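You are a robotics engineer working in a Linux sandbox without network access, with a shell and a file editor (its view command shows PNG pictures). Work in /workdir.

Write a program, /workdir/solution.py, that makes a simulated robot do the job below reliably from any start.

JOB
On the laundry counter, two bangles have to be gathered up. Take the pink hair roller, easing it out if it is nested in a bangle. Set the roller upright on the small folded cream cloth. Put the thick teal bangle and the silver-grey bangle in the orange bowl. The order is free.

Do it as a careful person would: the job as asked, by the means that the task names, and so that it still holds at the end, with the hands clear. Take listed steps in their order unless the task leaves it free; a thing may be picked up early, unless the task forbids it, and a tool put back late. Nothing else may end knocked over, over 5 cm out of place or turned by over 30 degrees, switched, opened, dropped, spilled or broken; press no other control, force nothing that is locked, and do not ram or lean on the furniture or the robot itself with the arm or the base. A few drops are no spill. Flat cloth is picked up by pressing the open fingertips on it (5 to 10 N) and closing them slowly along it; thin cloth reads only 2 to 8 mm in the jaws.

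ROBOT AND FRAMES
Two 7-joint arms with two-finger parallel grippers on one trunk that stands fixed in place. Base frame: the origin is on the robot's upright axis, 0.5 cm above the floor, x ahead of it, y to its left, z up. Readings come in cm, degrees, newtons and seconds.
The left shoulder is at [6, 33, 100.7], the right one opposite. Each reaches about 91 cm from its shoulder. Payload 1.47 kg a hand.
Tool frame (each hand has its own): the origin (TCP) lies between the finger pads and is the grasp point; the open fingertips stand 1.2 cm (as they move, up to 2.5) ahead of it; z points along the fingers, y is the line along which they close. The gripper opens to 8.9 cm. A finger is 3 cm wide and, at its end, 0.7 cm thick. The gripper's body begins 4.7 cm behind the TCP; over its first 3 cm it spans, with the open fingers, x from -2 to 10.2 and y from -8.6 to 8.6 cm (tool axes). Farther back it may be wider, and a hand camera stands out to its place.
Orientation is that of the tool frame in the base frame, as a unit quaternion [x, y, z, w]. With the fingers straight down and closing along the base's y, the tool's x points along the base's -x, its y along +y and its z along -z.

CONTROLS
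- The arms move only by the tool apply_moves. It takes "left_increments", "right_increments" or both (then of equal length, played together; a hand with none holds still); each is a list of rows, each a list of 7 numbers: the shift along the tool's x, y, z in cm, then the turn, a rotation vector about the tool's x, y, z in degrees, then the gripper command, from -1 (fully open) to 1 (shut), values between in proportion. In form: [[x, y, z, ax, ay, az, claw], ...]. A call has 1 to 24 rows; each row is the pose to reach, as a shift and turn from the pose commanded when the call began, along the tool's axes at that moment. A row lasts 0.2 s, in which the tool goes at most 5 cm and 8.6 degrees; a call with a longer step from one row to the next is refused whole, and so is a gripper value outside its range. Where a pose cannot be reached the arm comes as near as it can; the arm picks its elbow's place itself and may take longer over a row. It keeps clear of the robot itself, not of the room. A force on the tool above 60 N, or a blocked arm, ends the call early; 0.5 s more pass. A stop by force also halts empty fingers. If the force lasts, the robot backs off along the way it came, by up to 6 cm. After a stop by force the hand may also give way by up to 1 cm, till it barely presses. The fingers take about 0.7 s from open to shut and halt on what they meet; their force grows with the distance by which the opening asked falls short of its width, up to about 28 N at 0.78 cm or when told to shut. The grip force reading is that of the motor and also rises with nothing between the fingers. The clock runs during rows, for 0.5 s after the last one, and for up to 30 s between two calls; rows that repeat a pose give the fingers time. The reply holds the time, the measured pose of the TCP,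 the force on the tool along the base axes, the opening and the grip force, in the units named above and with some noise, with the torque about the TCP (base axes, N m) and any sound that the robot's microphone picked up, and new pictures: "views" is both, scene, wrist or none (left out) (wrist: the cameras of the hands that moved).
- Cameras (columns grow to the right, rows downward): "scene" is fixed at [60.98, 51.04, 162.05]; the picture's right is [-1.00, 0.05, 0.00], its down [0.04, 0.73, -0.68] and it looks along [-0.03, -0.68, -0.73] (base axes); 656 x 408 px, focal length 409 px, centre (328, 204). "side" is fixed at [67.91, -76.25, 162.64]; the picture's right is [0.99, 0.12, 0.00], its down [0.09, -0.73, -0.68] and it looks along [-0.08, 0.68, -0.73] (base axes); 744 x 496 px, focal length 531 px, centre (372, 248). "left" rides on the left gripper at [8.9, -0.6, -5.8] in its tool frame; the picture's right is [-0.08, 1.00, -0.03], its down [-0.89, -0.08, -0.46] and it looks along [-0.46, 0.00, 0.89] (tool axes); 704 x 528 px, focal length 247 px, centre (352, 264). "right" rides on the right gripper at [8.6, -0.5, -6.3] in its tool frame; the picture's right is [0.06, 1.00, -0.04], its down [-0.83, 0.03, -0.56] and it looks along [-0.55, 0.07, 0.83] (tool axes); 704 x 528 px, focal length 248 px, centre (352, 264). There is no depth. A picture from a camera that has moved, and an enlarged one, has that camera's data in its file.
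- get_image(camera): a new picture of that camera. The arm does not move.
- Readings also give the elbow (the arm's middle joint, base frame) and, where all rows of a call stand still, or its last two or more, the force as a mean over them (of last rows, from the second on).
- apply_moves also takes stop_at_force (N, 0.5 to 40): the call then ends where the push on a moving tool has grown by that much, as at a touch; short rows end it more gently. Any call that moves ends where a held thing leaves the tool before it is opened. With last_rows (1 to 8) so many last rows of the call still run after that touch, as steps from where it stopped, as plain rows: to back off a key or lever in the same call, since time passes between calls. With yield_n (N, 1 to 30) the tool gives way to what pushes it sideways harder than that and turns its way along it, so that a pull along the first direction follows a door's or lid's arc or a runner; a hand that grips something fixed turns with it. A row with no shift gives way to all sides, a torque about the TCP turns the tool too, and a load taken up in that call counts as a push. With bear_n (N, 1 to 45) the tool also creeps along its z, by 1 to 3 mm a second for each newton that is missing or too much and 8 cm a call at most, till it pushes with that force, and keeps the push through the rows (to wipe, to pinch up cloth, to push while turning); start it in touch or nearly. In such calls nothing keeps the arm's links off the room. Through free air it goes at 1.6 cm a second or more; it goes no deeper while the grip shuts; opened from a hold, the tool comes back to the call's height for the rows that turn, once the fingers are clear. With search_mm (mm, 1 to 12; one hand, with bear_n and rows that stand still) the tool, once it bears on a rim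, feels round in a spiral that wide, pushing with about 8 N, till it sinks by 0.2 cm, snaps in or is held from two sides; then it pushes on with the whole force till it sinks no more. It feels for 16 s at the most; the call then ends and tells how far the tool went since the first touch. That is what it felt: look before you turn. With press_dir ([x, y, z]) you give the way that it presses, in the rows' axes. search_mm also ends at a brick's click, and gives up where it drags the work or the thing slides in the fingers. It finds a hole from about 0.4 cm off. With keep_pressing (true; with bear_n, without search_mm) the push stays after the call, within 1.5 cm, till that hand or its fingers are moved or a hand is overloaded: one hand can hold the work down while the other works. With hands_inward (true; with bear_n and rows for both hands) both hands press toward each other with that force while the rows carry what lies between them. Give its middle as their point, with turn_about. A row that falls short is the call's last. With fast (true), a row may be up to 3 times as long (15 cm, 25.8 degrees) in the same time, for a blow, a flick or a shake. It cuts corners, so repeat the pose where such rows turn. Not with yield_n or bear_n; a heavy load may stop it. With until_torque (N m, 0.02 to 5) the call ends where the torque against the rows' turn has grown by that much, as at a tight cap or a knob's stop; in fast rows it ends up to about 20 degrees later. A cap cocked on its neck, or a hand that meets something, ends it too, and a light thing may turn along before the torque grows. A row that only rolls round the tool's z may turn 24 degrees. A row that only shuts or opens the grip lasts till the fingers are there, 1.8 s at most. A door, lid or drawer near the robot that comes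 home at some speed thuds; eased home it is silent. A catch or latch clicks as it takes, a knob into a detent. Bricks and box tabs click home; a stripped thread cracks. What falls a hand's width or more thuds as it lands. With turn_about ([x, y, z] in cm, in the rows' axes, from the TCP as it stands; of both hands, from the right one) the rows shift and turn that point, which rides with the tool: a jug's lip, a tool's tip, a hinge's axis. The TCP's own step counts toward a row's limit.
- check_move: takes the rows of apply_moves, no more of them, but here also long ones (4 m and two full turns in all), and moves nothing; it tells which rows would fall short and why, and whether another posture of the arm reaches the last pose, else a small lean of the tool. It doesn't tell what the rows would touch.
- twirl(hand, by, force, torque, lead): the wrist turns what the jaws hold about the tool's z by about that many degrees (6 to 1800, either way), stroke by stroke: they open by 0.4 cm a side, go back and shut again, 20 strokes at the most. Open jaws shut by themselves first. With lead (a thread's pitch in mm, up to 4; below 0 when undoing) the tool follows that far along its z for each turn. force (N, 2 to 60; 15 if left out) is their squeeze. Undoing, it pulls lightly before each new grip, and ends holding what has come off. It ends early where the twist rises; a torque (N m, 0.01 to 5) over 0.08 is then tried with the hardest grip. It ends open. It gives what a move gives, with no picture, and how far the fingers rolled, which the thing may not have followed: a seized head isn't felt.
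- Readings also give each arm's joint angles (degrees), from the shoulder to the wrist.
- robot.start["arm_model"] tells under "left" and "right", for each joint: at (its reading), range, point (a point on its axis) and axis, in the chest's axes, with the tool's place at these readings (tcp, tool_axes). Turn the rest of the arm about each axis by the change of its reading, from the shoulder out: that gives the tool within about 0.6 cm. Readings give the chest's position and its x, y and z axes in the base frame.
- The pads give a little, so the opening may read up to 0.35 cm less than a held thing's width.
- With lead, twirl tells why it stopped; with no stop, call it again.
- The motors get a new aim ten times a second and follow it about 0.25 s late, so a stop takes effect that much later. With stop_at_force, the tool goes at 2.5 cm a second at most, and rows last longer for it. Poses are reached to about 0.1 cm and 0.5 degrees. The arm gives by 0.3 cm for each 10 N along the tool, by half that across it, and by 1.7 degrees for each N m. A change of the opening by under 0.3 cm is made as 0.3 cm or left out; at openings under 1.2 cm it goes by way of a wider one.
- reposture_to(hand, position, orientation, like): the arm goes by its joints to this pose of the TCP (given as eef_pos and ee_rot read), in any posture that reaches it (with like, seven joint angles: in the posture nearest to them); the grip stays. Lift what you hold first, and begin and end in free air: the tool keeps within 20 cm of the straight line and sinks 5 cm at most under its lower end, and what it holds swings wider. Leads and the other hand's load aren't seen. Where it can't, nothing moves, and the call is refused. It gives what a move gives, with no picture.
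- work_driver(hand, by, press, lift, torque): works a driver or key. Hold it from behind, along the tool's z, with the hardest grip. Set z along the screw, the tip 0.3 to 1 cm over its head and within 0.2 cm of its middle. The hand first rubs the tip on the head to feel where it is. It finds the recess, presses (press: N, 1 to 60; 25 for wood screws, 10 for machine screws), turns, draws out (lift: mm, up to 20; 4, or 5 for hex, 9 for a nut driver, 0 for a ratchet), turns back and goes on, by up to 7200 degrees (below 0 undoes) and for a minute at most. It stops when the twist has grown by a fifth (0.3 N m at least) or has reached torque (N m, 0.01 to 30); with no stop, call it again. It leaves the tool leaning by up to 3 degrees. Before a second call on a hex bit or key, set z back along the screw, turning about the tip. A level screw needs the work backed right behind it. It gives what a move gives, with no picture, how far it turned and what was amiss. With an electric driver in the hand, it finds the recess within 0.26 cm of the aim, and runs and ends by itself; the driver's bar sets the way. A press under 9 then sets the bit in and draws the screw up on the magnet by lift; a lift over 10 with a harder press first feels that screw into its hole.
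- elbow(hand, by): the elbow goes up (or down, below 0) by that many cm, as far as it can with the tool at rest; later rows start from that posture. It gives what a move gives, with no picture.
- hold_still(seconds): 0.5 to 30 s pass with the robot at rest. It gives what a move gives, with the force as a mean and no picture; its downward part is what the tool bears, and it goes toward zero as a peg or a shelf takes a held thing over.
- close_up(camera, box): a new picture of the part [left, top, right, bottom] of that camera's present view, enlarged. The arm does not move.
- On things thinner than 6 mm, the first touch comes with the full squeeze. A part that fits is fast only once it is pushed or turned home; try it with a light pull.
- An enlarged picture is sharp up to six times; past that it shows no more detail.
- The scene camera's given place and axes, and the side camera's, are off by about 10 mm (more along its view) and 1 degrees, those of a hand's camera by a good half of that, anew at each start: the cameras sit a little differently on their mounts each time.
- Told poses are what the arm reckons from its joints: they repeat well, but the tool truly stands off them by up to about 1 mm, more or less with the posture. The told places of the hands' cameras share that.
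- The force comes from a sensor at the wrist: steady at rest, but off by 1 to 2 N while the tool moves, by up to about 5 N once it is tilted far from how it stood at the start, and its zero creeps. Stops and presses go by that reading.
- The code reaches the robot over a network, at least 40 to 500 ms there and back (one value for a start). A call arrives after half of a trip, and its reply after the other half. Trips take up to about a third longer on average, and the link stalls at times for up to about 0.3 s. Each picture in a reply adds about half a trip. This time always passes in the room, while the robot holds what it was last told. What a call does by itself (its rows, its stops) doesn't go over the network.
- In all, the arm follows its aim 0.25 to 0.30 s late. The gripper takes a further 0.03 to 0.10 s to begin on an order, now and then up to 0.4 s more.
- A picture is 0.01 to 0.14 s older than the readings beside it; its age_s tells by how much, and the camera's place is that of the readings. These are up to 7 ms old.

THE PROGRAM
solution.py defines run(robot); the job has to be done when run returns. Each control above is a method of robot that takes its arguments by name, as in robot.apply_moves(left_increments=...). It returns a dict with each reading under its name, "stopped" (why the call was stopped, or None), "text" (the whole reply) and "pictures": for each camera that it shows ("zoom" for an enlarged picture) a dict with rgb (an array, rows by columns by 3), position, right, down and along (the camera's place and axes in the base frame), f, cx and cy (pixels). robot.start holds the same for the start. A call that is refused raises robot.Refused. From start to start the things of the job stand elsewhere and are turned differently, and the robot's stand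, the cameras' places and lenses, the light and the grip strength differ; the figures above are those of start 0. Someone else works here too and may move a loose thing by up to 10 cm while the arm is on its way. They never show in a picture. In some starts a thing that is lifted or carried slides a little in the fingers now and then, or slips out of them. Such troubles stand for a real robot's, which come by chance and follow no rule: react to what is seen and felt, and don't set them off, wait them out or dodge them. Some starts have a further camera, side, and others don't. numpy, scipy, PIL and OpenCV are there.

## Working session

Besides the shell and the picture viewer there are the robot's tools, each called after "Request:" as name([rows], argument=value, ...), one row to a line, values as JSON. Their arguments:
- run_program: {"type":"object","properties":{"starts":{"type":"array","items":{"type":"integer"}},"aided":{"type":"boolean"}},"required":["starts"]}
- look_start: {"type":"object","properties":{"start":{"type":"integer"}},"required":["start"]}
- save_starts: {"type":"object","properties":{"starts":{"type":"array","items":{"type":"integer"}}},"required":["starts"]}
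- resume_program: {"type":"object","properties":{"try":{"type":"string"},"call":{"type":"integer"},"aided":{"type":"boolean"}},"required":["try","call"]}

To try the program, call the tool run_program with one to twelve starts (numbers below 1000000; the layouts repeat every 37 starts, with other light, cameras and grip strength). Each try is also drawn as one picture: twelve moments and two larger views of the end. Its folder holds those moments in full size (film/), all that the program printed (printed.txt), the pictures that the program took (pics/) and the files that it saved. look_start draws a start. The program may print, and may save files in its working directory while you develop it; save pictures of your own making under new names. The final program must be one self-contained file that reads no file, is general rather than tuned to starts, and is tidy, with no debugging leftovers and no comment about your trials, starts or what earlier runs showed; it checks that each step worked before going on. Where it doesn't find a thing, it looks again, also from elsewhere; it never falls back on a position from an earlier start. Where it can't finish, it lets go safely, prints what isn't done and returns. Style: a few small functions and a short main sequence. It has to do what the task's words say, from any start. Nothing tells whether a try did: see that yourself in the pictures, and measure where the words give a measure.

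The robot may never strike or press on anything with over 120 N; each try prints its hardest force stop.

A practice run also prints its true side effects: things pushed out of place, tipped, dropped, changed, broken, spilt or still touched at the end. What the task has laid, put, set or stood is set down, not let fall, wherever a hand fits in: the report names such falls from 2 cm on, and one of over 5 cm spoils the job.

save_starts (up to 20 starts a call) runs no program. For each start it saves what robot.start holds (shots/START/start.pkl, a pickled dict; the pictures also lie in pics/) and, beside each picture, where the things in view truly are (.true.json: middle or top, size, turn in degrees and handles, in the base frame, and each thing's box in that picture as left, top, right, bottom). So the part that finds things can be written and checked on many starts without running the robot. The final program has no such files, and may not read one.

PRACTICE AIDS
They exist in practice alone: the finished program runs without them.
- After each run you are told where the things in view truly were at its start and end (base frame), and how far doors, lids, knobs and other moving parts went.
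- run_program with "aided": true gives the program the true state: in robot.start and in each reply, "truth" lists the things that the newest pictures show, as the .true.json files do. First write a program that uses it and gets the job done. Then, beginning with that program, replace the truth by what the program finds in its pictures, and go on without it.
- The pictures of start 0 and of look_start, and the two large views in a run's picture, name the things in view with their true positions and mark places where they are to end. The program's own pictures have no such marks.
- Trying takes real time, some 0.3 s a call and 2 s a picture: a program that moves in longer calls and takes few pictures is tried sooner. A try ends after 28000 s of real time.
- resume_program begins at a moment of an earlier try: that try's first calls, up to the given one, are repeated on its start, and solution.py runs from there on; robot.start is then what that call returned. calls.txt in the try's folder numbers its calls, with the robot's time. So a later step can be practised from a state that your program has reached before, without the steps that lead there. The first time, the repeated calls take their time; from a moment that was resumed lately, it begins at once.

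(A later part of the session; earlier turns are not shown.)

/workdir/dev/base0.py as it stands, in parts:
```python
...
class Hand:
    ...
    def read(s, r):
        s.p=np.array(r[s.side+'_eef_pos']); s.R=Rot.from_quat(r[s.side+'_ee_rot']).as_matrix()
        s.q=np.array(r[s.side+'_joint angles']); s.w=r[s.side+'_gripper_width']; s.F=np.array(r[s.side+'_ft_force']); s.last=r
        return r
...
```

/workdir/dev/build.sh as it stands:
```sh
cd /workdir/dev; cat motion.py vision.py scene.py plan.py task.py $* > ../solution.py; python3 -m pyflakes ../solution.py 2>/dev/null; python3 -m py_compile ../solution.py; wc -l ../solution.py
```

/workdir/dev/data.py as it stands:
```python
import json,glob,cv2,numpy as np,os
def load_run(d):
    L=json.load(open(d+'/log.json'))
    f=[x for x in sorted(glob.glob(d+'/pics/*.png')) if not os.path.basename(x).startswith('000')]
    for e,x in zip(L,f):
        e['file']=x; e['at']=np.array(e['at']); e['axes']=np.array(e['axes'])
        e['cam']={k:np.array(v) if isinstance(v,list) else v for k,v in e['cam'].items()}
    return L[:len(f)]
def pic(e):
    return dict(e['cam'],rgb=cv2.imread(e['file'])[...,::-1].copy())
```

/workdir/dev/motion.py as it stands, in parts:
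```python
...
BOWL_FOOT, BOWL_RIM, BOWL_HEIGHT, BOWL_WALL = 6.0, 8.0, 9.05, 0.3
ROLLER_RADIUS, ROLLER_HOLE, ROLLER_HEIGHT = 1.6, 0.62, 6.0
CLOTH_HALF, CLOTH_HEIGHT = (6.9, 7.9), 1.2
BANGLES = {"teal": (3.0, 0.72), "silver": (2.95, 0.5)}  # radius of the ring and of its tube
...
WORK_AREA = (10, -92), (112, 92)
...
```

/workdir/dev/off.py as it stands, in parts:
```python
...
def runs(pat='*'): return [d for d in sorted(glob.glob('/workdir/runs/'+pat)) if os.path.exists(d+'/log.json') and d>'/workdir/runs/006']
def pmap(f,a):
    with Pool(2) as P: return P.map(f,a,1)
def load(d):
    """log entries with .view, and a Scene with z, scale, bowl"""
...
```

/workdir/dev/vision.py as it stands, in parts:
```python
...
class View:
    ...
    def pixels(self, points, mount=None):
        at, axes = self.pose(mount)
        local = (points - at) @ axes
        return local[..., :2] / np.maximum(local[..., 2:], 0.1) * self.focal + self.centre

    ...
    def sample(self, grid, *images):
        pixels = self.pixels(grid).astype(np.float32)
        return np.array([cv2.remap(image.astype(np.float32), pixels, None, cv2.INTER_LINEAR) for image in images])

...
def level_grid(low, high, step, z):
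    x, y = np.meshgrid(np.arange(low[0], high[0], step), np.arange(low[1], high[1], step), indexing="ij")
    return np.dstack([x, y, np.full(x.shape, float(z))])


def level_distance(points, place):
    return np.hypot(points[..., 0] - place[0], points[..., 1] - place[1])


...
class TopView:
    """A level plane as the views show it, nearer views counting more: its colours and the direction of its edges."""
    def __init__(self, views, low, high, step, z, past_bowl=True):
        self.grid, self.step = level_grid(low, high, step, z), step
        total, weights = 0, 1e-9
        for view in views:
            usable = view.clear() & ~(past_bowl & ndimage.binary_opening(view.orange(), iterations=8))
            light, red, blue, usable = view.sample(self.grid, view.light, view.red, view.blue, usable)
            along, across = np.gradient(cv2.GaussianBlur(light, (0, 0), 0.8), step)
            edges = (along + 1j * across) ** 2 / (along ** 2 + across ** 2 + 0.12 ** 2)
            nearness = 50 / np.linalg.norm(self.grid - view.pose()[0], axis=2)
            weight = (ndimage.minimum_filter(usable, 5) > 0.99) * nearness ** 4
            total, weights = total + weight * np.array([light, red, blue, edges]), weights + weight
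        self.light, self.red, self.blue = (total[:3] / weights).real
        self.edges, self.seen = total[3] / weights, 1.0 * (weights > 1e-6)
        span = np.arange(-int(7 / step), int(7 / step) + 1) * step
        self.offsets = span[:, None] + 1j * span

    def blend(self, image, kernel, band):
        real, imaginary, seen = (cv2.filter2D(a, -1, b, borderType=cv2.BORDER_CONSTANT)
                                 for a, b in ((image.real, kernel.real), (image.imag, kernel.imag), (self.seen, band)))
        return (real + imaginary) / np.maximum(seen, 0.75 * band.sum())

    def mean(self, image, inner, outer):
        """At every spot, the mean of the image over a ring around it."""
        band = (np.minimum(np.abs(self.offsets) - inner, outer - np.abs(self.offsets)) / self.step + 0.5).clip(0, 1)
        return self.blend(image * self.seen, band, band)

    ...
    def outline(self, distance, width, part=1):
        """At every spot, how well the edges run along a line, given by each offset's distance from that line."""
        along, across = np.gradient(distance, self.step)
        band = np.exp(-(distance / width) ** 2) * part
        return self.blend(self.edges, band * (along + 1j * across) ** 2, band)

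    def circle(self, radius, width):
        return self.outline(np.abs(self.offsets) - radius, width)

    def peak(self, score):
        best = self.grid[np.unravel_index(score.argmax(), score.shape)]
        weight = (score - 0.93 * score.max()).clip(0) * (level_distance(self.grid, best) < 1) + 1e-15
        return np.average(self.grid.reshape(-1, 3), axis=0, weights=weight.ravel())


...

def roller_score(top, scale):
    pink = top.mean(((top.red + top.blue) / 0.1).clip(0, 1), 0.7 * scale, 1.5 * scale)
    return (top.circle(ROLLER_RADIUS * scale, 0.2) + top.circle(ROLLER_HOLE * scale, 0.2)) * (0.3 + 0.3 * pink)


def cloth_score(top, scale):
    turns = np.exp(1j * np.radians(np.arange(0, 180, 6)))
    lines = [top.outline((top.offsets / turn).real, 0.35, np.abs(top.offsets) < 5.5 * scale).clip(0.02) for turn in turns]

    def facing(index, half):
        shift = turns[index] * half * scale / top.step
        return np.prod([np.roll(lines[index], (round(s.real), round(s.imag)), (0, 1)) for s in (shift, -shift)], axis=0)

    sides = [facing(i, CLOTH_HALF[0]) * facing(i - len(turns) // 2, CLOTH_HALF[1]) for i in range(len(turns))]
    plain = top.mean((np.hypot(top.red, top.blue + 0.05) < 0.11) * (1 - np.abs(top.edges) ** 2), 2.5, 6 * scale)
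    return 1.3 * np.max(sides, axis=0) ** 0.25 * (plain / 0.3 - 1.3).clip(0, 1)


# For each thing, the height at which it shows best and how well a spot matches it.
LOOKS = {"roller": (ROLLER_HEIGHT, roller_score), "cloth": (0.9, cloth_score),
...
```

View /workdir/dev/m1.jpg

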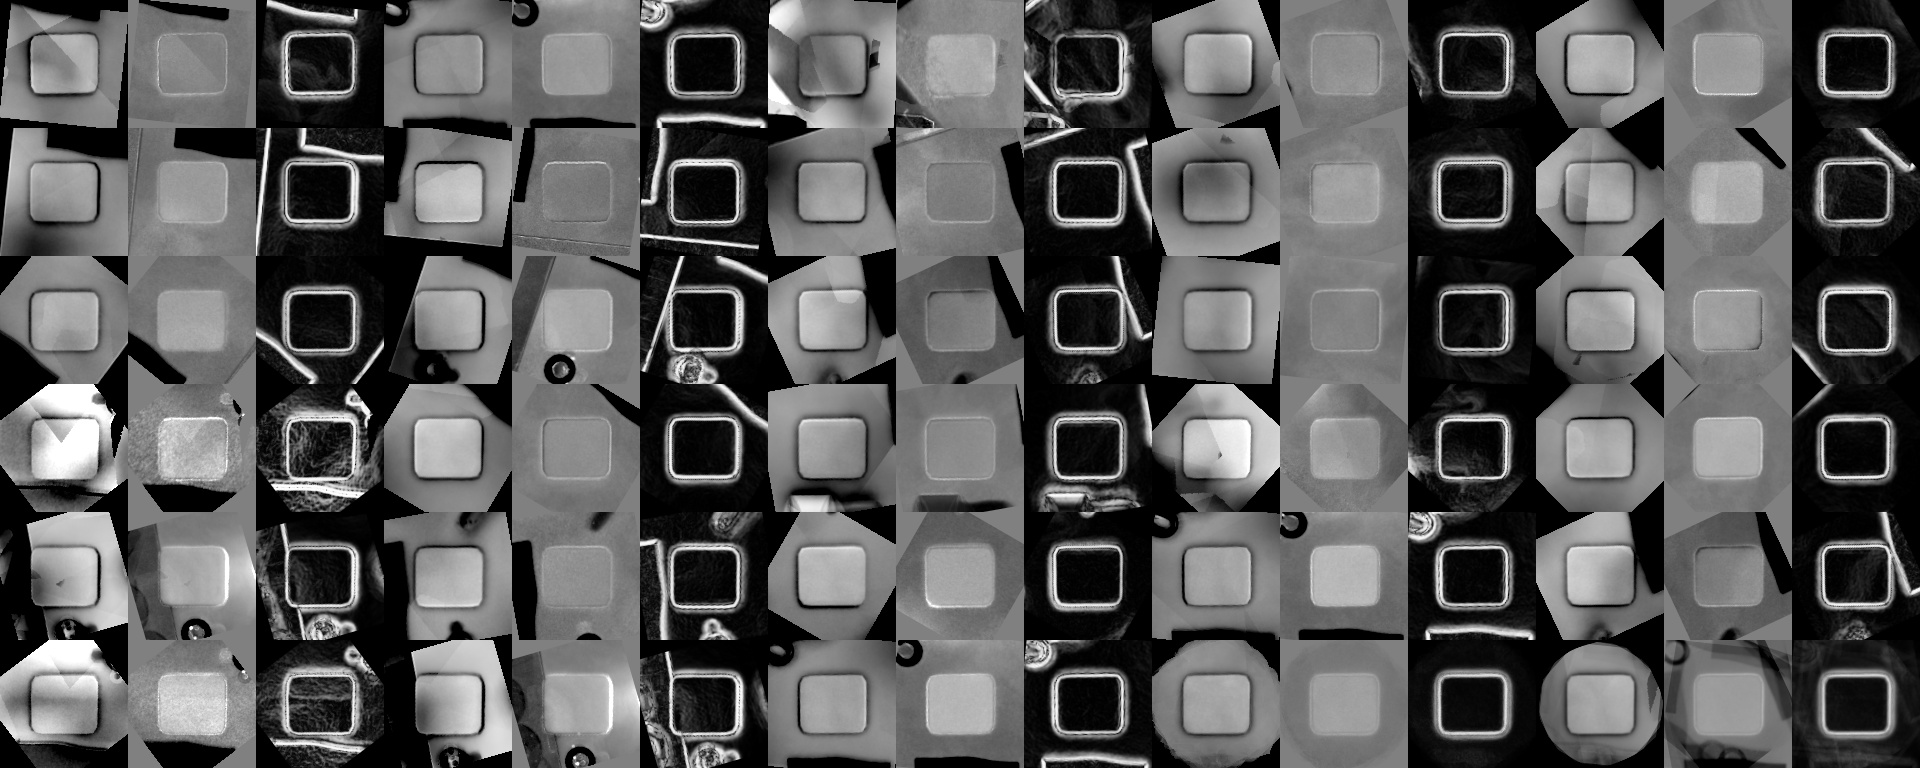

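```bash
cd /workdir/dev; cp vision.py vision_v1.py; python3 - <<'E'
s=open('vision.py').read()
s=s.replace("""            edges = (along + 1j * across) ** 2 / (along ** 2 + across ** 2 + 0.12 ** 2)
""","""            slopes = (along + 1j * across) / np.sqrt(along ** 2 + across ** 2 + 0.12 ** 2)
""").replace("np.array([light, red, blue, edges])","np.array([light, red, blue, slopes, slopes ** 2])").replace("""        self.edges, self.seen = total[3] / weights, 1.0 * (weights > 1e-6)
""","""        (self.slopes, self.edges), self.seen = total[3:] / weights, 1.0 * (weights > 1e-6)
""")
open('vision.py','w').write(s)
E
cat > mk_cloth.py <<'E'
from off import *
def job(d):
    L,view,S=load(d);s=S.scale;out=[]
    for i,e in enumerate(L):
        if 'cloth' not in e['truth']: continue
        c=np.array(e['truth']['cloth']['centre']);u=e.get('uses',[])
        if i==9 or (e['tag']=='survey' and u): top=TopView([view(x) for x in L[i-9:i+1]],*WORK_AREA,.25,S.z+.9*s);k='survey'
        elif e['tag'] in ('roller_done',) or 'cloth' in u: top=TopView([view(e)],c-24,c+24,.25,S.z+.9*s);k=e['tag']
        else: continue
        for a in ('light','red','blue','seen','grid'): setattr(top,a,getattr(top,a).astype(np.float32))
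        for a in ('slopes','edges'): setattr(top,a,getattr(top,a).astype(np.complex64))
        out.append((d[14:]+':%d'%i,k,top.__dict__,s,c,e['truth']['cloth']['yaw']))
    return out
pickle.dump(sum(pmap(job,runs()),[]),open('/tmp/cloth.pkl','wb'))
E
time python3 mk_cloth.py; cat > t.py <<'E'
from off import *
D=pickle.load(open('/tmp/cloth.pkl','rb'))
def rr(o,s,r=2.0,half=(7.1,8.1)):
    x,y=np.abs(o.real)-(half[0]-r)*s,np.abs(o.imag)-(half[1]-r)*s
    return np.hypot(x.clip(0),y.clip(0))+np.maximum(x,y).clip(None,0)-r*s
for r in (1.2,1.6,2,2.5):
  for kind in ('survey','single'):
    P=[]
    for n,k,t,s,c,yaw in D:
        if (k=='survey')!=(kind=='survey'): continue
        o=(t['grid'][...,0]-c[0]+1j*(t['grid'][...,1]-c[1]))/np.exp(1j*np.radians(yaw));d=rr(o,s,r);a,b=np.gradient(d,.25)
        v=-(t['slopes'].real*a+t['slopes'].imag*b);cor=(np.abs(o.real)>5.3*s)&(np.abs(o.imag)>6.3*s)
        P.append([[v[(np.abs(d-x)<.125)&(t['seen']>0)&m].mean() for x in np.arange(-1.5,1.6,.25)] for m in (cor,~cor)])
    print(r,kind,'corner',np.nanmean(P,0)[0]); 
    if r==2: print(r,kind,'side  ',np.nanmean(P,0)[1])
E
python3 t.py
```

```text
1.2 survey corner [ 0.06  0.07  0.09  0.18  0.43  0.68  0.65  0.26 -0.21 -0.49 -0.51 -0.42 -0.3 ]
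1.2 single corner [ 0.04  0.08  0.11  0.24  0.51  0.73  0.57 -0.06 -0.55 -0.61 -0.44 -0.24 -0.11]
1.6 survey corner [ 0.07  0.08  0.09  0.14  0.33  0.66  0.75  0.43 -0.07 -0.46 -0.55 -0.47 -0.35]
1.6 single corner [ 0.05  0.08  0.1   0.2   0.45  0.73  0.75  0.16 -0.51 -0.66 -0.52 -0.31 -0.14]
2 survey corner [ 0.09  0.09  0.09  0.12  0.23  0.53  0.78  0.63  0.13 -0.34 -0.55 -0.52 -0.41]
2 survey side   [ 0.    0.02  0.03  0.05  0.15  0.43  0.79  0.85  0.42 -0.24 -0.59 -0.63 -0.54]
2 single corner [ 0.01  0.09  0.1   0.15  0.32  0.62  0.82  0.51 -0.3  -0.67 -0.61 -0.41 -0.21]
2 single side   [-0.03 -0.03 -0.02 -0.01  0.1   0.45  0.83  0.86  0.17 -0.66 -0.75 -0.59 -0.37]
2.5 survey corner [ 0.07  0.08  0.1   0.1   0.14  0.3   0.64  0.77  0.46 -0.05 -0.45 -0.56 -0.49]
2.5 single corner [ 0.09  0.04  0.09  0.1   0.18  0.4   0.71  0.8   0.24 -0.5  -0.68 -0.55 -0.33]
real	0m19.591s
user	0m31.632s
sys	0m4.404s
/workdir/dev/t.py:13: RuntimeWarning: Mean of empty slice.
  P.append([[v[(np.abs(d-x)<.125)&(t['seen']>0)&m].mean() for x in np.arange(-1.5,1.6,.25)] for m in (cor,~cor)])
numpy/_core/_methods.py:144: RuntimeWarning: invalid value encountered in scalar divide
  ret = ret.dtype.type(ret / rcount)
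```

```bash
cd /workdir/dev; cat > t.py <<'E'
from off import *
D=pickle.load(open('/tmp/cloth.pkl','rb'))
def new(top,s):
    best=0;best2=0
    for turn in np.exp(1j*np.radians(np.arange(0,180,4))):
        o=top.offsets/turn
        x,y=np.abs(o.real)-4.7*s,np.abs(o.imag)-5.7*s
        d=np.hypot(x.clip(0),y.clip(0))-2.5*s
        a,b=np.gradient(d,top.step);band=np.exp(-(d/.2)**2)
        v=top.blend(top.slopes,-band*(a+1j*b),band)
        best=np.maximum(best,v)
    col=top.mean(1.0*(np.hypot(top.red,top.blue+.05)<.11),2.5,6*s)
    plain=top.mean((np.hypot(top.red, top.blue + 0.05) < 0.11) * (1 - np.abs(top.edges) ** 2), 2.5, 6 * s)
    return best,best*(col/.4-.7).clip(0,1),best*(plain/.3-1.3).clip(0,1)
def job(i):
    n,k,t,s,c,yaw=D[i];top=TopView.__new__(TopView);top.__dict__=t
    span=np.arange(-int(11/.25),int(11/.25)+1)*.25;top.offsets=span[:,None]+1j*span
    far=level_distance(top.grid,c)>3;ok=level_distance(top.grid,(0,0))>40;out=[]
    for sc in new(top,s):
        p=top.peak(sc*~far);out.append([*(p-c)[:2],(sc*~far).max(),(sc*far*ok).max(),*top.peak(sc*far*ok)[:2]])
    return n,k,np.array(out)
t=time.time();R=pmap(job,range(len(D)));print(time.time()-t)
for k in sorted({r[1] for r in R}):
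    rs=[r for r in R if r[1]==k]
    for j in range(3):
        E=np.array([r[2][j] for r in rs]);print(k,j,len(rs),'bias',E[:,:2].mean(0),'sd',E[:,:2].std(0),'score',np.percentile(E[:,2],[0,10,50]),'rival',np.percentile(E[:,3],[50,90,100]))
    for r in rs:
        if r[2][1,2]<.65 or r[2][1,3]>.4: print('    ',r[0],r[2][1],r[2][0,2])
E
python3 t.py
```

```text
40.919843912124634
overlook 0 16 bias [-0.15 -0.01] sd [0.1  0.06] score [0.67 0.7  0.85] rival [0.46 0.56 0.58]
overlook 1 16 bias [-0.15 -0.01] sd [0.1  0.06] score [0.67 0.7  0.85] rival [0.46 0.54 0.56]
overlook 2 16 bias [-0.15 -0.01] sd [0.1  0.06] score [0.67 0.7  0.85] rival [0.46 0.54 0.56]
     008_start1013:12 [-0.25  0.09  0.89  0.53 72.21 13.25] 0.8931317721076547
     008_start1013:13 [-0.25  0.04  0.95  0.5  76.45 14.99] 0.9456418960515003
     008_start1013:23 [-0.25  0.12  0.89  0.45 78.02  1.8 ] 0.893602694041167
     008_start1023:12 [-0.   -0.    0.75  0.42 28.69 66.38] 0.7528440165545103
     008_start1023:34 [-0.   -0.    0.69  0.53 13.75 62.4 ] 0.6931256951443159
     008_start1030:12 [-0.13 -0.07  0.78  0.46 58.9  17.03] 0.7755966953878733
     008_start1030:13 [-0.24  0.    0.67  0.43 60.83 -0.89] 0.6654525154581065
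     008_start1030:14 [-0.15 -0.1   0.86  0.45 58.82 17.08] 0.859773788169146
     008_start1030:23 [-0.13 -0.06  0.86  0.46 58.92 17.01] 0.8572288546308662
     008_start1030:24 [-0.25 -0.13  0.71  0.46 53.06  1.28] 0.7080737661250986
     008_start53:12 [-0.23  0.    0.91  0.56 71.86 25.67] 0.913837131077587
     008_start53:13 [-0.18  0.    0.88  0.47 85.76 19.76] 0.8839414475087863
     008_start53:23 [-0.17  0.    0.89  0.56 86.02 19.65] 0.8861279650427476
roller_done 0 22 bias [-0.14  0.  ] sd [0.08 0.07] score [0.75 0.8  0.87] rival [0.46 0.6  0.63]
roller_done 1 22 bias [-0.14  0.  ] sd [0.08 0.07] score [0.75 0.8  0.87] rival [0.46 0.6  0.63]
roller_done 2 22 bias [-0.14  0.  ] sd [0.08 0.07] score [0.75 0.8  0.87] rival [0.45 0.57 0.63]
     006_start1:14 [-0.16  0.13  0.86  0.45 81.61 22.51] 0.8641667208379574
     006_start18:14 [-0.03  0.    0.75  0.41 50.34 55.38] 0.7468778821316354
     006_start2:14 [-0.16 -0.12  0.86  0.45 86.85  8.57] 0.8613067481271839
     006_start34:14 [-0.1   0.    0.89  0.43 62.94 10.33] 0.8854149939220753
     006_start37:14 [-0.15 -0.    0.83  0.51 81.78 15.21] 0.8299945185980793
     006_start4:14 [-0.05 -0.08  0.89  0.62 62.95 27.7 ] 0.8891280837491874
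     006_start5:14 [-0.19 -0.12  0.87  0.6  69.17 30.6 ] 0.8673318378222478
     006_start6:14 [-0.03 -0.    0.85  0.42 76.66 -5.53] 0.8532821128761008
     006_start7:14 [-0.18 -0.09  0.85  0.44 93.24 42.1 ] 0.8462357186361444
     006_start8:14 [-0.25  0.08  0.85  0.51 70.17 30.03] 0.8521929520813938
     006_start9:14 [-0.03 -0.    0.91  0.63 60.11 23.65] 0.9050481828238757
     007_start1013:14 [-0.21 -0.02  0.9   0.53 76.53 14.98] 0.8955647882046626
     007_start1018:14 [-0.19  0.07  0.79  0.46 86.06 -4.04] 0.7913643473263335
     007_start1022:14 [-0.29  0.03  0.9   0.46 61.91 41.29] 0.8977603853349279
     007_start1024:14 [-0.08 -0.    0.87  0.41 83.18 -0.19] 0.8689127842784757
     007_start1025:14 [-0.07  0.05  0.87  0.54 89.73 19.48] 0.8665781284616211
     007_start1027:14 [-0.19 -0.02  0.9   0.44 55.48 62.33] 0.8975238955857647
     007_start1029:14 [-0.25  0.14  0.9   0.58 80.47 24.66] 0.9021922765322872
     007_start1030:14 [-0.13 -0.04  0.76  0.48 60.37 -9.45] 0.7564281409269253
     007_start1031:14 [-0.11  0.03  0.88  0.45 77.68 18.48] 0.8786810691816261
survey 0 30 bias [-0.23 -0.04] sd [0.1 0.1] score [0.71 0.86 0.89] rival [0.47 0.52 0.54]
survey 1 30 bias [-0.23 -0.04] sd [0.1 0.1] score [0.71 0.86 0.89] rival [0.46 0.5  0.53]
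survey 2 30 bias [-0.23 -0.04] sd [0.1 0.1] score [0.71 0.86 0.89] rival [0.46 0.5  0.52]
     006_start1:9 [-0.18  0.11  0.88  0.44 98.32 38.16] 0.8773188444022437
     006_start16:9 [-0.3  -0.09  0.87  0.47 59.81 25.4 ] 0.8651295505808172
     006_start18:9 [-0.   -0.31  0.71  0.42 74.16 66.17] 0.7069941784590139
     006_start2:9 [ -0.52  -0.1    0.86   0.41  32.35 -56.98] 0.8567100678662732
     006_start34:9 [ -0.15  -0.1    0.9    0.44  24.41 -59.72] 0.9045216508963043
     006_start37:9 [-0.28  0.06  0.89  0.47 64.97 17.05] 0.8908155711706485
     006_start4:9 [-0.17 -0.15  0.91  0.46 58.32 23.52] 0.9087341721273009
     006_start5:9 [ -0.25  -0.15   0.91   0.53  30.87 -28.14] 0.906743372480738
     006_start6:9 [-0.17  0.02  0.89  0.46 22.61 85.78] 0.8941360213115411
     006_start7:9 [ -0.32  -0.15   0.85   0.41 104.82 -61.89] 0.8548705664588834
     006_start8:9 [-0.28  0.05  0.89  0.51 33.79 29.25] 0.8904858482855371
     006_start9:9 [-0.18  0.    0.89  0.5  34.43 32.5 ] 0.8930282191457293
     007_start1013:9 [-0.21  0.12  0.91  0.43 76.42 14.89] 0.9050708327344563
     007_start1022:9 [-0.2   0.01  0.89  0.49 34.6  28.97] 0.8933818614168068
     007_start1023:9 [-0.2  -0.03  0.86  0.46 82.05 70.26] 0.857423474365898
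     007_start1024:9 [-0.24  0.    0.92  0.5  33.89 30.37] 0.9209649282429209
     007_start1025:9 [ -0.19  -0.08   0.87   0.47  53.5  -86.12] 0.8732064084261186
     007_start1029:9 [-0.19  0.15  0.91  0.5  32.56 31.31] 0.9130019161042695
     007_start1030:9 [-0.24 -0.07  0.86  0.44 58.06 17.82] 0.859569953354394
     007_start1031:9 [ -0.34  -0.11   0.88   0.51  33.54 -28.22] 0.884990476597266
     007_start1034:9 [ -0.19   0.14   0.89   0.47  69.76 -59.67] 0.8901116891910626
     007_start53:9 [ -0.34  -0.1    0.91   0.5   31.67 -31.37] 0.9068741535754178
     008_start1013:9 [-0.3   0.12  0.92  0.44 76.34 14.93] 0.9209860584302845
     008_start1023:9 [-0.05 -0.06  0.88  0.45 82.26 70.46] 0.8828163996004271
     008_start1023:33 [-0.03 -0.13  0.81  0.49 28.25 71.13] 0.8139134638854881
     008_start1030:9 [-0.2  -0.1   0.89  0.45 58.07 17.91] 0.8894881588446347
     008_start1030:34 [-0.18 -0.1   0.88  0.42 58.18 17.94] 0.8839615626091252
     008_start53:9 [-0.29 -0.1   0.89  0.46 59.5  30.25] 0.8941522892470217
```

```bash
cd /workdir/dev; python3 - <<'E'
s=open('vision.py').read()
a=s.index("def cloth_score"); b=s.index("# For each thing, the height")
s=s[:a]+'''def cloth_score(top, scale):
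    """The cloth is a rounded rectangle of about the counter's colour that darkens towards its outline."""
    best = 0
    for turn in np.exp(1j * np.radians(np.arange(0, 180, 5))):
        local = top.offsets / turn / scale
        beyond = np.abs([local.real, local.imag]).T - CLOTH_HALF + CLOTH_CORNER
        distance = scale * (np.linalg.norm(beyond.clip(0), axis=2).T - CLOTH_CORNER)
        (along, across), band = np.gradient(distance, top.step), np.exp(-(distance / 0.2) ** 2)
        best = np.maximum(best, top.blend(top.slopes, -band * (along + 1j * across), band))
    cream = top.mean(np.hypot(top.red, top.blue + 0.05) < 0.11, 2.5, 6 * scale)
    return 0.87 * best * (cream / 0.4 - 0.7).clip(0, 1)


'''+s[b:]
s=s.replace("span = np.arange(-int(7 / step), int(7 / step) + 1) * step","span = np.arange(-46, 47) * step")
open('vision.py','w').write(s)
s=open('motion.py').read()
s=s.replace("CLOTH_HALF, CLOTH_HEIGHT = (6.9, 7.9), 1.2","CLOTH_HALF, CLOTH_CORNER, CLOTH_HEIGHT = (7.2, 8.2), 2.5, 1.2")
open('motion.py','w').write(s)
E
for r in 1013 1023 53; do echo $r; grep -E "search|plan|TROUBLE|in_bowl|moved" ../runs/008_start$r/trace.txt | cut -c1-150; done
```

```text
1013
  search bowl 10 survey [ 57.01 -20.66  92.37   1.05] score 1.00 err [0.01 0.14] [92.4, 101.9]
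  search roller 10 survey [53.75 -2.75 92.37] score 0.97 err [-0.15  0.05]
  search cloth 10 survey [75.01 11.87 92.37] score 0.69 err [-0.29  0.07]
  search teal 10 survey [53.56 -2.19 92.37] score 0.88 err [-0.14  0.11]
  search silver 10 survey [ 50.51 -39.14  92.37] score 0.71 err [-0.09 -0.04]
  search roller 1 take/approach [53.85 -2.83 92.37] score 1.05 err [-0.05 -0.03]
  plan roller left cost 0.1 tilt 30 turn 0 roll -0 [53.61 -2.65 98.19]
  search roller 1 take [53.85 -2.84 92.37] score 0.88 err [-0.05 -0.04]
  search cloth 1  [76.32 11.08 92.37] score 0.53 err [ 1.02 -0.72]
  search cloth 1  [74.98 11.53 92.37] score 0.75 err [-0.32 -0.27]
  search roller 1  [76.32 11.11 93.63] score 0.49 err [-0.08  0.01]
  search roller 1  [76.32 11.21 93.63] score 0.62 err [-0.08  0.11]
  search teal 1 take/approach [53.63 -2.31 92.37] score 0.97 err [-0.07  0.09]
  plan teal right cost 1.1 tilt 40 turn 3 roll -0 [51.31 -0.25 95.23]
  search teal 1 take [53.64 -2.36 92.37] score 1.00 err [-0.06  0.04]
  search bowl 1 approach [ 56.96 -20.74  92.37   1.05] score 1.00 err [-0.04  0.06] [92.4, 101.9]
  plan bowl right cost 1.1 tilt 23 turn -1 roll 15 [ 57.69 -19.54  96.89]
      moved teal [ 57.6 -22.4  94.6] -> [ 57.6 -22.1  93.6] tilt 0 in tool [-1.  3.  2.] -> [-1.2  2.8  3. ]
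  in_bowl teal True
  search silver 1 take/approach [ 50.61 -39.18  92.37] score 0.94 err [ 0.01 -0.08]
  plan silver right cost 0.9 tilt 40 turn -2 roll -0 [ 49.41 -41.99  95.25]
  search silver 1 take [ 50.47 -39.38  92.37] score 0.95 err [-0.13 -0.28]
  search bowl 1 approach [ 57.01 -20.76  92.37   1.05] score 1.00 err [-0.09  0.04] [92.4, 101.9]
  plan bowl right cost 0.9 tilt 26 turn 1 roll -15 [ 58.64 -20.88  96.52]
      moved silver [ 57.1 -18.7  95. ] -> [ 56.9 -18.8  94.3] tilt 18 in tool [-1.2 -3.   2.3] -> [-1.6 -3.   2.8]
  in_bowl silver True
  search cloth 1  [75.09 11.85 92.37] score 0.54 err [-0.21  0.05]
  search roller 1  [76.33 11.21 93.63] score 0.60 err [-0.07  0.11]
1023
  search bowl 10 survey [67.44 64.99 90.35  1.04] score 0.99 err [0.14 0.09] [90.4, 99.8]
  search roller 10 survey [32.25 50.5  90.35] score 0.97 err [0.05 0.1 ]
  search cloth 10 survey [30.72 69.25 90.35] score 0.47 err [-0.08  0.05]
  search teal 10 survey [31.99 50.32 90.35] score 0.80 err [-0.01  0.02]
  search silver 10 survey [72.36 39.29 90.35] score 0.70 err [ 0.36 -0.11]
  search roller 1 take/approach [32.31 50.43 90.35] score 0.98 err [0.11 0.03]
  plan roller left cost 0.2 tilt 25 turn -35 roll -0 [32.06 50.44 96.06]
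  search roller 1 take [32.31 50.43 90.35] score 0.66 err [0.11 0.03]
  search cloth 1  [31.69 69.86 90.35] score 0.52 err [0.89 0.66]
  search cloth 1  [31.76 70.09 90.35] score 0.62 err [0.96 0.89]
  search roller 1  [31.63 69.84 91.59] score 0.67 err [-0.07  0.04]
  search teal 1 take/approach [31.9  50.37 90.35] score 0.99 err [-0.1   0.07]
  plan teal left cost 1.4 tilt 40 turn 58 roll -0 [34.88 49.74 93.21]
  search teal 1 take [31.93 50.29 90.35] score 1.02 err [-0.07 -0.01]
  search bowl 1 approach [67.3  64.9  90.35  1.04] score 1.00 err [-0. -0.] [90.4, 99.8]
  plan bowl left cost 1.2 tilt 23 turn 20 roll -15 [68.43 64.93 94.71]
      moved teal [66.1 66.1 92.5] -> [66.2 65.5 91.6] tilt 0 in tool [-0.9 -2.9  2. ] -> [-1.6 -2.5  2.7]
  in_bowl teal True
  search silver 1 take/approach [72.11 39.3  90.35] score 0.84 err [ 0.11 -0.1 ]
  plan silver left cost 1.0 tilt 40 turn 3 roll -0 [71.9  36.31 93.23]
  search silver 1 take [72.05 39.36 90.35] score 0.83 err [ 0.05 -0.04]
  search bowl 1 approach [67.31 65.05 90.35  1.04] score 1.00 err [0.01 0.05] [90.4, 99.8]
  plan bowl left cost 1.0 tilt 26 turn 0 roll -15 [68.87 65.3  94.79]
      moved silver [66.8 67.  92.7] -> [67.3 67.4 92.5] tilt 21 in tool [-1.3 -2.9  1.9] -> [-0.8 -2.9  2.4]
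  in_bowl silver True
  search cloth 1  [29.98 69.71 90.35] score 0.42 err [-0.82  0.51]
  search cloth 1  [32.05 70.12 90.35] score 0.35 err [1.25 0.92]
  TROUBLE the cloth is not where it was seen
  search bowl 10 survey [67.2  65.07 90.47  1.04] score 0.99 err [-0.1   0.07] [90.4, 99.8]
  search roller 10 survey [31.5  69.91 90.47] score 0.53 err [-0.2   0.11]
  search cloth 10 survey [30.2  67.5  90.47] score 0.33 err [-0.6 -1.7]
  search teal 10 survey [89.05 59.34 90.47] score 0.26 err [22.85 -5.96]
  search silver 10 survey [85.97 10.51 90.47] score 0.41 err [ 18.67 -56.89]
  search cloth 1  [31.79 70.74 90.47] score 0.53 err [0.99 1.54]
  search roller 1  [31.63 69.77 91.71] score 0.60 err [-0.07 -0.03]
53
  search bowl 10 survey [82.47  5.06 80.8   0.93] score 0.99 err [0.07 0.06] [80.7, 89.1]
  search roller 10 survey [89.  15.  80.8] score 0.69 err [-0.1 -0.1]
  search cloth 10 survey [75.14 26.   80.8 ] score 0.80 err [-0.16 -0.1 ]
  search teal 10 survey [89.14 15.   80.8 ] score 0.67 err [ 0.04 -0.1 ]
  search silver 10 survey [ 71.48 -21.11  80.8 ] score 0.63 err [0.08 0.09]
  search roller 1 take/approach [89.   15.09 80.8 ] score 1.00 err [-0.1  -0.01]
  plan roller left cost 1.6 tilt 50 turn -35 roll -0 [88.69 15.43 85.88]
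  search roller 1 take [89.11 15.08 80.8 ] score 0.76 err [ 0.01 -0.02]
  search cloth 1  [75.24 25.97 80.8 ] score 0.68 err [-0.06 -0.13]
  search cloth 1  [75.21 26.02 80.8 ] score 0.73 err [-0.09 -0.08]
  search roller 1  [75.24 25.97 81.92] score 0.49 err [-0.06 -0.03]
  search roller 1  [75.22 25.98 81.92] score 0.53 err [-0.08 -0.02]
  search teal 1 take/approach [89.06 15.04 80.8 ] score 0.96 err [-0.04 -0.06]
  plan teal left cost 1.8 tilt 45 turn -14 roll -0 [89.59 17.76 83.63]
  search teal 1 take [89.07 15.   80.8 ] score 0.85 err [-0.03 -0.1 ]
  search bowl 1 approach [82.3   4.81 80.8   0.93] score 1.00 err [-0.1  -0.19] [80.7, 89.1]
  plan bowl left cost 1.2 tilt 32 turn -1 roll 30 [83.82  5.85 85.44]
      moved teal [82.4  4.6 82.8] -> [82.6  4.9 81.8] tilt 0 in tool [-1.1  2.6  1.9] -> [-1.7  2.4  2.7]
  in_bowl teal True
  search silver 1 take/approach [ 71.39 -21.32  80.8 ] score 0.85 err [-0.01 -0.12]
  plan silver left cost 1.1 tilt 40 turn 4 roll -0 [ 72.45 -18.85  83.69]
  search silver 1 take [ 71.44 -21.4   80.8 ] score 0.86 err [ 0.04 -0.2 ]
  search bowl 1 approach [82.35  4.96 80.8   0.93] score 1.00 err [-0.05 -0.04] [80.7, 89.1]
  plan bowl left cost 0.9 tilt 29 turn -0 roll 15 [83.93  4.91 85.15]
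      moved silver [82.7  3.1 82.9] -> [82.5  3.  82.7] tilt 16 in tool [-1.2  2.5  2.1] -> [-1.3  2.7  2.3]
  in_bowl silver True
  search cloth 1  [75.34 25.98 80.8 ] score 0.61 err [ 0.04 -0.12]
  search roller 1  [75.22 26.05 81.92] score 0.51 err [-0.08  0.05]
  search roller 1  [75.22 25.95 81.92] score 0.53 err [-0.08 -0.05]
```

```bash
cd /workdir/dev; cat > mk_roller.py <<'E'
from off import *
def job(d):
    L,view,S=load(d);s=S.scale;out=[]
    for i,e in enumerate(L):
        if 'roller' not in e['truth']: continue
        T=e['truth']['roller'];c=np.array(T['centre']);u=e.get('uses',[]);z=S.z+6*s+(1.2*s if T['foot_top_z'][0]>S.z+.6 else 0)
        if i==9 or (e['tag']=='survey' and u): top=TopView([view(x) for x in L[i-9:i+1]],*WORK_AREA,.25,z);k='survey'
        elif (e['tag'] in ('roller_done','roller','roller_near') or 'roller' in u) and level_distance(c,e['at'])<30: top=TopView([view(e)],c-17,c+17,.125,z);k=e['tag']
        else: continue
        for a in ('light','red','blue','seen','grid'): setattr(top,a,getattr(top,a).astype(np.float32))
        for a in ('slopes','edges'): setattr(top,a,getattr(top,a).astype(np.complex64))
        v=view(e);im=v.sample(level_grid(c-5,c+5.01,.1,z)[:100,:100],*v.rgb.transpose(2,0,1)).transpose(1,2,0)
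        out.append((d[14:]+':%d'%i,k,top.__dict__,s,c,im))
    return out
D=sum(pmap(job,runs()),[])
pickle.dump(D,open('/tmp/roller.pkl','wb'))
I=[x[5][...,::-1] for x in D if x[1] in ('overlook','roller_done')]+[x[5][...,::-1] for x in D if x[1] in ('roller_near','take')]
I=I[:64]+[I[0]*0]*(64-len(I))
cv2.imwrite('m1.jpg',np.vstack([np.hstack(I[i:i+16]) for i in range(0,64,16)]))
E
python3 mk_roller.py
```

```text
[ WARN:0@23.415] global loadsave.cpp:1063 imwrite_ Unsupported depth image for selected encoder is fallbacked to CV_8U.
```

View /workdir/dev/m1.jpg

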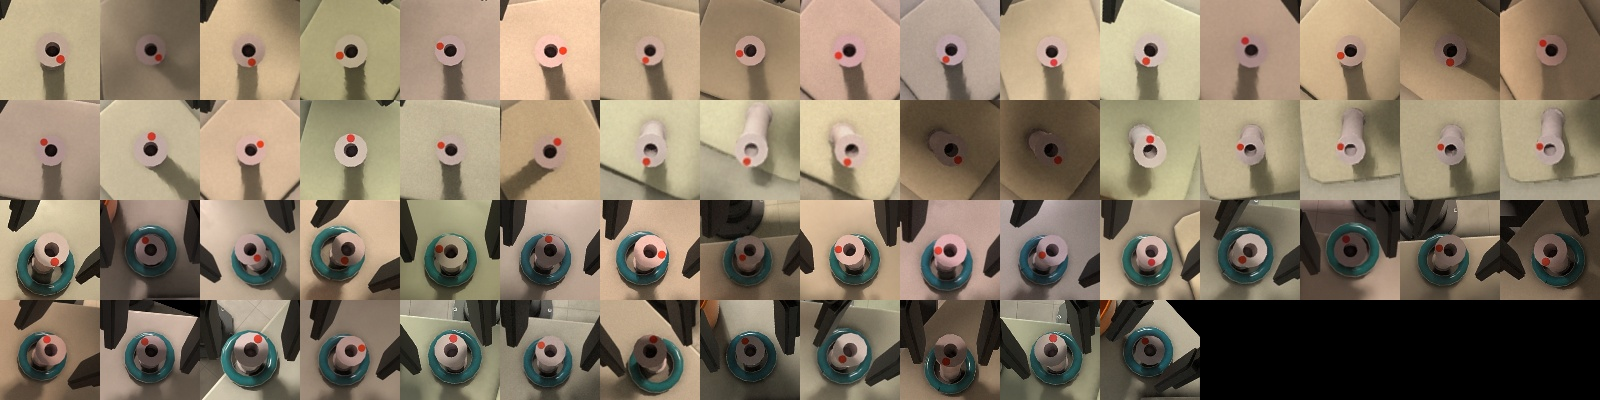

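```bash
cd /workdir/dev; cat > t.py <<'E'
from off import *
D=pickle.load(open('/tmp/roller.pkl','rb'))
def parts(top,s):
    pink = top.mean(((top.red + top.blue) / 0.1).clip(0, 1), 0.7 * s, 1.5 * s)
    r=np.abs(top.offsets);band=np.exp(-((r-.66*s)/.15)**2)
    hole=top.blend(top.slopes,band*top.offsets/(r+1e-9),band)
    ring=(np.abs(r-1.18*s)<.2).astype(np.uint8)
    dot=cv2.dilate((top.mean(top.red,-1,.35)-top.mean(top.red,.6,1.0)).astype(np.float32),ring)
    return top.circle(1.6*s,.2),top.circle(.66*s,.2),hole,pink,dot
def job(i):
    n,k,t,s,c,_=D[i];top=TopView.__new__(TopView);top.__dict__=t
    far=level_distance(top.grid,c)>1.5;near=level_distance(top.grid,c)<.6;ok=(level_distance(top.grid,(0,0))>40)&(level_distance(top.grid,(0,0))<112);out=[]
    P=parts(top,s);o,h0,h,p,d=P
    for sc in ((o+h0)*(.3+.3*p),(.3*o+.5*h+.4*(d/.3).clip(0,1))*(.4+.6*p),(.4*o+.5*h)*(.4+.6*p)*(1+.5*(d/.3).clip(0,1))):
        q=top.peak(sc*near);j=(sc*near).argmax();out.append([*(q-c)[:2],(sc*near).max(),(sc*far*ok).max(),*(top.peak(sc*far*ok)-c)[:2],*[a.flat[j] for a in P],*[a.flat[(sc*far*ok).argmax()] for a in P]])
    return n,k,np.array(out)
t=time.time();R=pmap(job,range(len(D)));print(time.time()-t)
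for k in sorted({r[1] for r in R}):
    rs=[r for r in R if r[1]==k]
    for j in range(3):
        E=np.array([r[2][j] for r in rs]);print(k,j,len(rs),'bias',E[:,:2].mean(0),'sd',E[:,:2].std(0),'score',np.percentile(E[:,2],[0,10,50]),'rival',np.percentile(E[:,3],[50,90,100]))
    print('     parts min',E[:,6:11].min(0),'med',np.median(E[:,6:11],0),'worst rival',E[E[:,3].argmax(),[4,5,11,12,13,14,15]])
E
python3 t.py
```

```text
13.041453123092651
overlook 0 10 bias [-0.06  0.02] sd [0.06 0.05] score [0.5  0.5  0.58] rival [0.36 0.38 0.41]
overlook 1 10 bias [-0.06  0.03] sd [0.05 0.05] score [0.88 0.9  0.92] rival [0.44 0.46 0.51]
overlook 2 10 bias [-0.06  0.04] sd [0.06 0.06] score [0.74 0.78 0.82] rival [0.36 0.41 0.41]
     parts min [0.19 0.55 0.82 0.95 0.77] med [0.27 0.63 0.86 1.   0.83] worst rival [2.14 0.73 0.26 0.21 0.69 0.36 0.72]
roller 0 24 bias [0.01 0.01] sd [0.06 0.08] score [0.95 0.99 1.  ] rival [0.29 0.37 0.4 ]
roller 1 24 bias [0.01 0.01] sd [0.07 0.08] score [1.09 1.11 1.12] rival [0.48 0.5  0.51]
roller 2 24 bias [0.   0.01] sd [0.07 0.08] score [1.15 1.19 1.21] rival [0.37 0.4  0.42]
     parts min [0.7  0.79 0.91 1.   0.71] med [0.82 0.85 0.96 1.   0.93] worst rival [ 2.06 -0.51  0.17  0.38  0.81  0.33  0.58]
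roller_done 0 22 bias [-0.01  0.03] sd [0.06 0.08] score [0.61 0.66 0.75] rival [0.3  0.41 0.42]
roller_done 1 22 bias [-0.    0.03] sd [0.06 0.08] score [0.93 0.95 0.99] rival [0.38 0.44 0.48]
roller_done 2 22 bias [-0.01  0.03] sd [0.06 0.08] score [0.82 0.86 0.94] rival [0.28 0.35 0.37]
     parts min [0.17 0.82 0.94 0.97 0.7 ] med [0.37 0.87 0.96 1.   0.83] worst rival [11.81  9.05  0.22  0.28  0.65  0.62  0.09]
roller_near 0 24 bias [0.02 0.01] sd [0.07 0.08] score [0.64 0.74 0.86] rival [0.28 0.35 0.41]
roller_near 1 24 bias [0.01 0.01] sd [0.07 0.08] score [0.94 1.   1.04] rival [0.51 0.53 0.55]
roller_near 2 24 bias [0.01 0.01] sd [0.07 0.08] score [0.88 0.97 1.06] rival [0.42 0.46 0.47]
     parts min [0.3  0.74 0.9  0.97 0.26] med [0.6  0.82 0.95 1.   0.86] worst rival [ 2.68 -0.37  0.34  0.65  0.9   0.23  0.33]
survey 0 30 bias [-0.05  0.  ] sd [0.08 0.08] score [0.09 0.68 0.78] rival [0.33 0.42 0.58]
survey 1 30 bias [-0.03  0.01] sd [0.11 0.06] score [0.15 0.97 1.03] rival [0.47 0.59 0.71]
survey 2 30 bias [-0.04  0.01] sd [0.07 0.07] score [0.05 0.93 1.03] rival [0.39 0.48 0.57]
     parts min [ 0.2  -0.   -0.    0.27  0.11] med [0.58 0.77 0.94 1.   0.58] worst rival [-52.03 -76.17   0.28   0.46   0.8    0.71   0.2 ]
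take 0 4 bias [0.04 0.  ] sd [0.05 0.03] score [0.65 0.68 0.74] rival [0.33 0.41 0.44]
take 1 4 bias [ 0.03 -0.01] sd [0.06 0.03] score [0.88 0.91 1.  ] rival [0.52 0.54 0.54]
take 2 4 bias [ 0.01 -0.  ] sd [0.04 0.01] score [0.85 0.88 0.98] rival [0.41 0.45 0.46]
     parts min [0.39 0.66 0.89 0.98 0.23] med [0.5  0.7  0.91 0.99 0.87] worst rival [ 2.23 -0.89  0.21  0.47  0.82  0.37  0.83]
take/approach 0 4 bias [-0.01  0.01] sd [0.06 0.03] score [0.97 0.97 1.  ] rival [0.31 0.32 0.32]
take/approach 1 4 bias [0.   0.02] sd [0.07 0.03] score [1.1  1.11 1.12] rival [0.5  0.51 0.51]
take/approach 2 4 bias [-0.    0.02] sd [0.06 0.03] score [1.17 1.18 1.21] rival [0.4  0.42 0.42]
     parts min [0.81 0.8  0.91 1.   0.88] med [0.82 0.84 0.95 1.   0.94] worst rival [ 2.13 -0.27  0.17  0.29  0.76  0.36  0.94]
```

```bash
cd /workdir/dev; cat >> t.py <<'E'
for r in R:
    if r[1]=='survey' and (r[2][2,2]<.9 or r[2][2,3]>.47): print(r[0],r[2][2])
E
python3 t.py | tail -8
```

```text
take/approach 2 4 bias [-0.    0.02] sd [0.06 0.03] score [1.17 1.18 1.21] rival [0.4  0.42 0.42]
     parts min [0.81 0.8  0.91 1.   0.88] med [0.82 0.84 0.95 1.   0.94] worst rival [ 2.13 -0.27  0.17  0.29  0.76  0.36  0.94]
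006_start34:9 [-0.02  0.05  0.87  0.42 15.57 73.8   0.36  0.68  0.87  1.    0.6   0.09  0.1   0.61  0.73  0.27]
006_start7:9 [ -0.14  -0.1    1.01   0.57 -52.03 -76.17   0.53   0.76   0.93   1.     0.53   0.28   0.46   0.8    0.71   0.2 ]
007_start1023:9 [-0.1   0.2   0.05  0.45  4.55 -2.4   0.2  -0.   -0.    0.27  0.11  0.32  0.16  0.72  0.35  0.3 ]
007_start1034:9 [ -0.01  -0.1    0.98   0.47 -28.4   72.3    0.54   0.66   0.89   0.99   0.61   0.2    0.25   0.65   0.95   0.12]
008_start1023:33 [ 0.03 -0.05  0.9   0.53 33.19 -5.1   0.31  0.83  0.96  0.99  0.73  0.3   0.26  0.78  0.51  0.33]
008_start1030:34 [ 0.09 -0.    1.04  0.55 19.25 -3.25  0.57  0.75  0.93  1.    0.6   0.16  0.29  0.69  0.83  0.67]
```

```bash
cd /workdir/dev; python3 - <<'E'
from off import *
L,view,S=load('/workdir/runs/007_start1023')
print(S.z,S.scale)
for i,e in enumerate(L[:16]): print(i,e['tag'],e['truth'].get('roller'),e['truth'].get('teal',{}).get('centre'))
E
```

```text
90.35526581407248 1.0343692459989045
0 survey {'name': 'hair roller', 'centre': [32.2, 50.4, 93.5], 'size': [3.3, 3.3, 6.2], 'yaw': -22.0, 'tilt': 0, 'foot_top_z': [90.4, 96.6]} [32.0, 50.3, 91.2]
1 survey {'name': 'hair roller', 'centre': [32.2, 50.4, 93.5], 'size': [3.3, 3.3, 6.2], 'yaw': -22.0, 'tilt': 0, 'foot_top_z': [90.4, 96.6]} [32.0, 50.3, 91.2]
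2 survey {'name': 'hair roller', 'centre': [32.2, 50.4, 93.5], 'size': [3.3, 3.3, 6.2], 'yaw': -22.0, 'tilt': 0, 'foot_top_z': [90.4, 96.6]} [32.0, 50.3, 91.2]
3 survey {'name': 'hair roller', 'centre': [32.2, 50.4, 93.5], 'size': [3.3, 3.3, 6.2], 'yaw': -22.0, 'tilt': 0, 'foot_top_z': [90.4, 96.6]} [32.0, 50.3, 91.2]
4 survey {'name': 'hair roller', 'centre': [32.2, 50.4, 93.5], 'size': [3.3, 3.3, 6.2], 'yaw': -22.0, 'tilt': 0, 'foot_top_z': [90.4, 96.6]} [32.0, 50.3, 91.2]
5 survey {'name': 'hair roller', 'centre': [32.2, 50.4, 93.5], 'size': [3.3, 3.3, 6.2], 'yaw': -22.0, 'tilt': 0, 'foot_top_z': [90.4, 96.6]} [32.0, 50.3, 91.2]
6 survey {'name': 'hair roller', 'centre': [32.2, 50.4, 93.5], 'size': [3.3, 3.3, 6.2], 'yaw': -22.0, 'tilt': 0, 'foot_top_z': [90.4, 96.6]} [32.0, 50.3, 91.2]
7 survey {'name': 'hair roller', 'centre': [32.2, 50.4, 93.5], 'size': [3.3, 3.3, 6.2], 'yaw': -22.0, 'tilt': 0, 'foot_top_z': [90.4, 96.6]} [32.0, 50.3, 91.2]
8 survey {'name': 'hair roller', 'centre': [32.2, 50.4, 93.5], 'size': [3.3, 3.3, 6.2], 'yaw': -22.0, 'tilt': 0, 'foot_top_z': [90.4, 96.6]} [32.0, 50.3, 91.2]
9 survey {'name': 'hair roller', 'centre': [32.2, 50.4, 93.5], 'size': [3.3, 3.3, 6.2], 'yaw': -22.0, 'tilt': 0, 'foot_top_z': [90.4, 96.6]} [32.0, 50.3, 91.2]
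10 roller {'name': 'hair roller', 'centre': [32.2, 50.4, 93.5], 'size': [3.3, 3.3, 6.2], 'yaw': -22.0, 'tilt': 0, 'foot_top_z': [90.4, 96.6]} [32.0, 50.3, 91.2]
11 roller_near {'name': 'hair roller', 'centre': [32.2, 50.4, 93.5], 'size': [3.3, 3.3, 6.2], 'yaw': -22.0, 'tilt': 0, 'foot_top_z': [90.4, 96.6]} [32.0, 50.3, 91.2]
12 roller_held {'name': 'hair roller', 'centre': [30.4, 49.2, 104.5], 'size': [3.3, 3.3, 6.2], 'yaw': -22.0, 'tilt': 0, 'foot_top_z': [101.4, 107.6]} [32.0, 50.3, 91.2]
13 cloth {'name': 'hair roller', 'centre': [29.8, 67.7, 104.4], 'size': [3.3, 3.3, 6.2], 'yaw': 0.0, 'tilt': 0, 'foot_top_z': [101.3, 107.5]} [32.0, 50.3, 91.2]
14 roller_done {'name': 'hair roller', 'centre': [30.8, 69.3, 94.8], 'size': [3.3, 3.3, 6.2], 'yaw': 0.0, 'tilt': 0, 'foot_top_z': [91.7, 97.9]} [32.0, 50.3, 91.2]
15 teal {'name': 'hair roller', 'centre': [30.8, 69.3, 94.8], 'size': [3.3, 3.3, 6.2], 'yaw': 0.0, 'tilt': 0, 'foot_top_z': [91.7, 97.9]} [32.0, 50.3, 91.2]
```

```bash
cd /workdir/dev; python3 - <<'E'
from off import *
for d in ('007_start1023','008_start1023'):
  L,view,S=load('/workdir/runs/'+d)
  print(d,[ (view(e).pixels(np.array([32.2,50.4,96.6])).round().astype(int).tolist()) for e in L[:5]], L[0]['at'])
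E
python3 - <<'E'
s=open('/workdir/dev/vision.py').read()
a=s.index("def roller_score"); b=s.index("def cloth_score")
s=s[:a]+'''def roller_score(top, scale):
    """The roller's end is a pink disc with a dark hole and, on one end, a red dot."""
    radius = np.abs(top.offsets) / scale + 1e-9
    band = np.exp(-((radius - ROLLER_HOLE) / 0.15) ** 2)
    hole = top.blend(top.slopes, band * top.offsets / scale / radius, band)
    pink = top.mean(((top.red + top.blue) / 0.1).clip(0, 1), 0.7 * scale, 1.5 * scale)
    dot = cv2.dilate(top.mean(top.red, -1, 0.35) - top.mean(top.red, 0.6, 1), np.uint8(np.abs(radius - 1.18) < 0.2))
    return (0.4 * top.circle(ROLLER_RADIUS * scale, 0.2) + 0.5 * hole) * (0.4 + 0.6 * pink) * (0.9 + (1.5 * dot).clip(0, 0.45))


'''+s[b:]
open('/workdir/dev/vision.py','w').write(s)
s=open('/workdir/dev/motion.py').read().replace("1.6, 0.62, 6.0","1.6, 0.66, 6.0")
open('/workdir/dev/motion.py','w').write(s)
E
```

```text
007_start1023 [[322, 608], [441, 394], [80, 818], [-842, 369], [-119, 1096]] [ 53.    50.12 125.63]
008_start1023 [[372, 333], [293, 586], [435, 421], [42, 843], [-220, 635]] [ 33.5   57.7  124.68]
```

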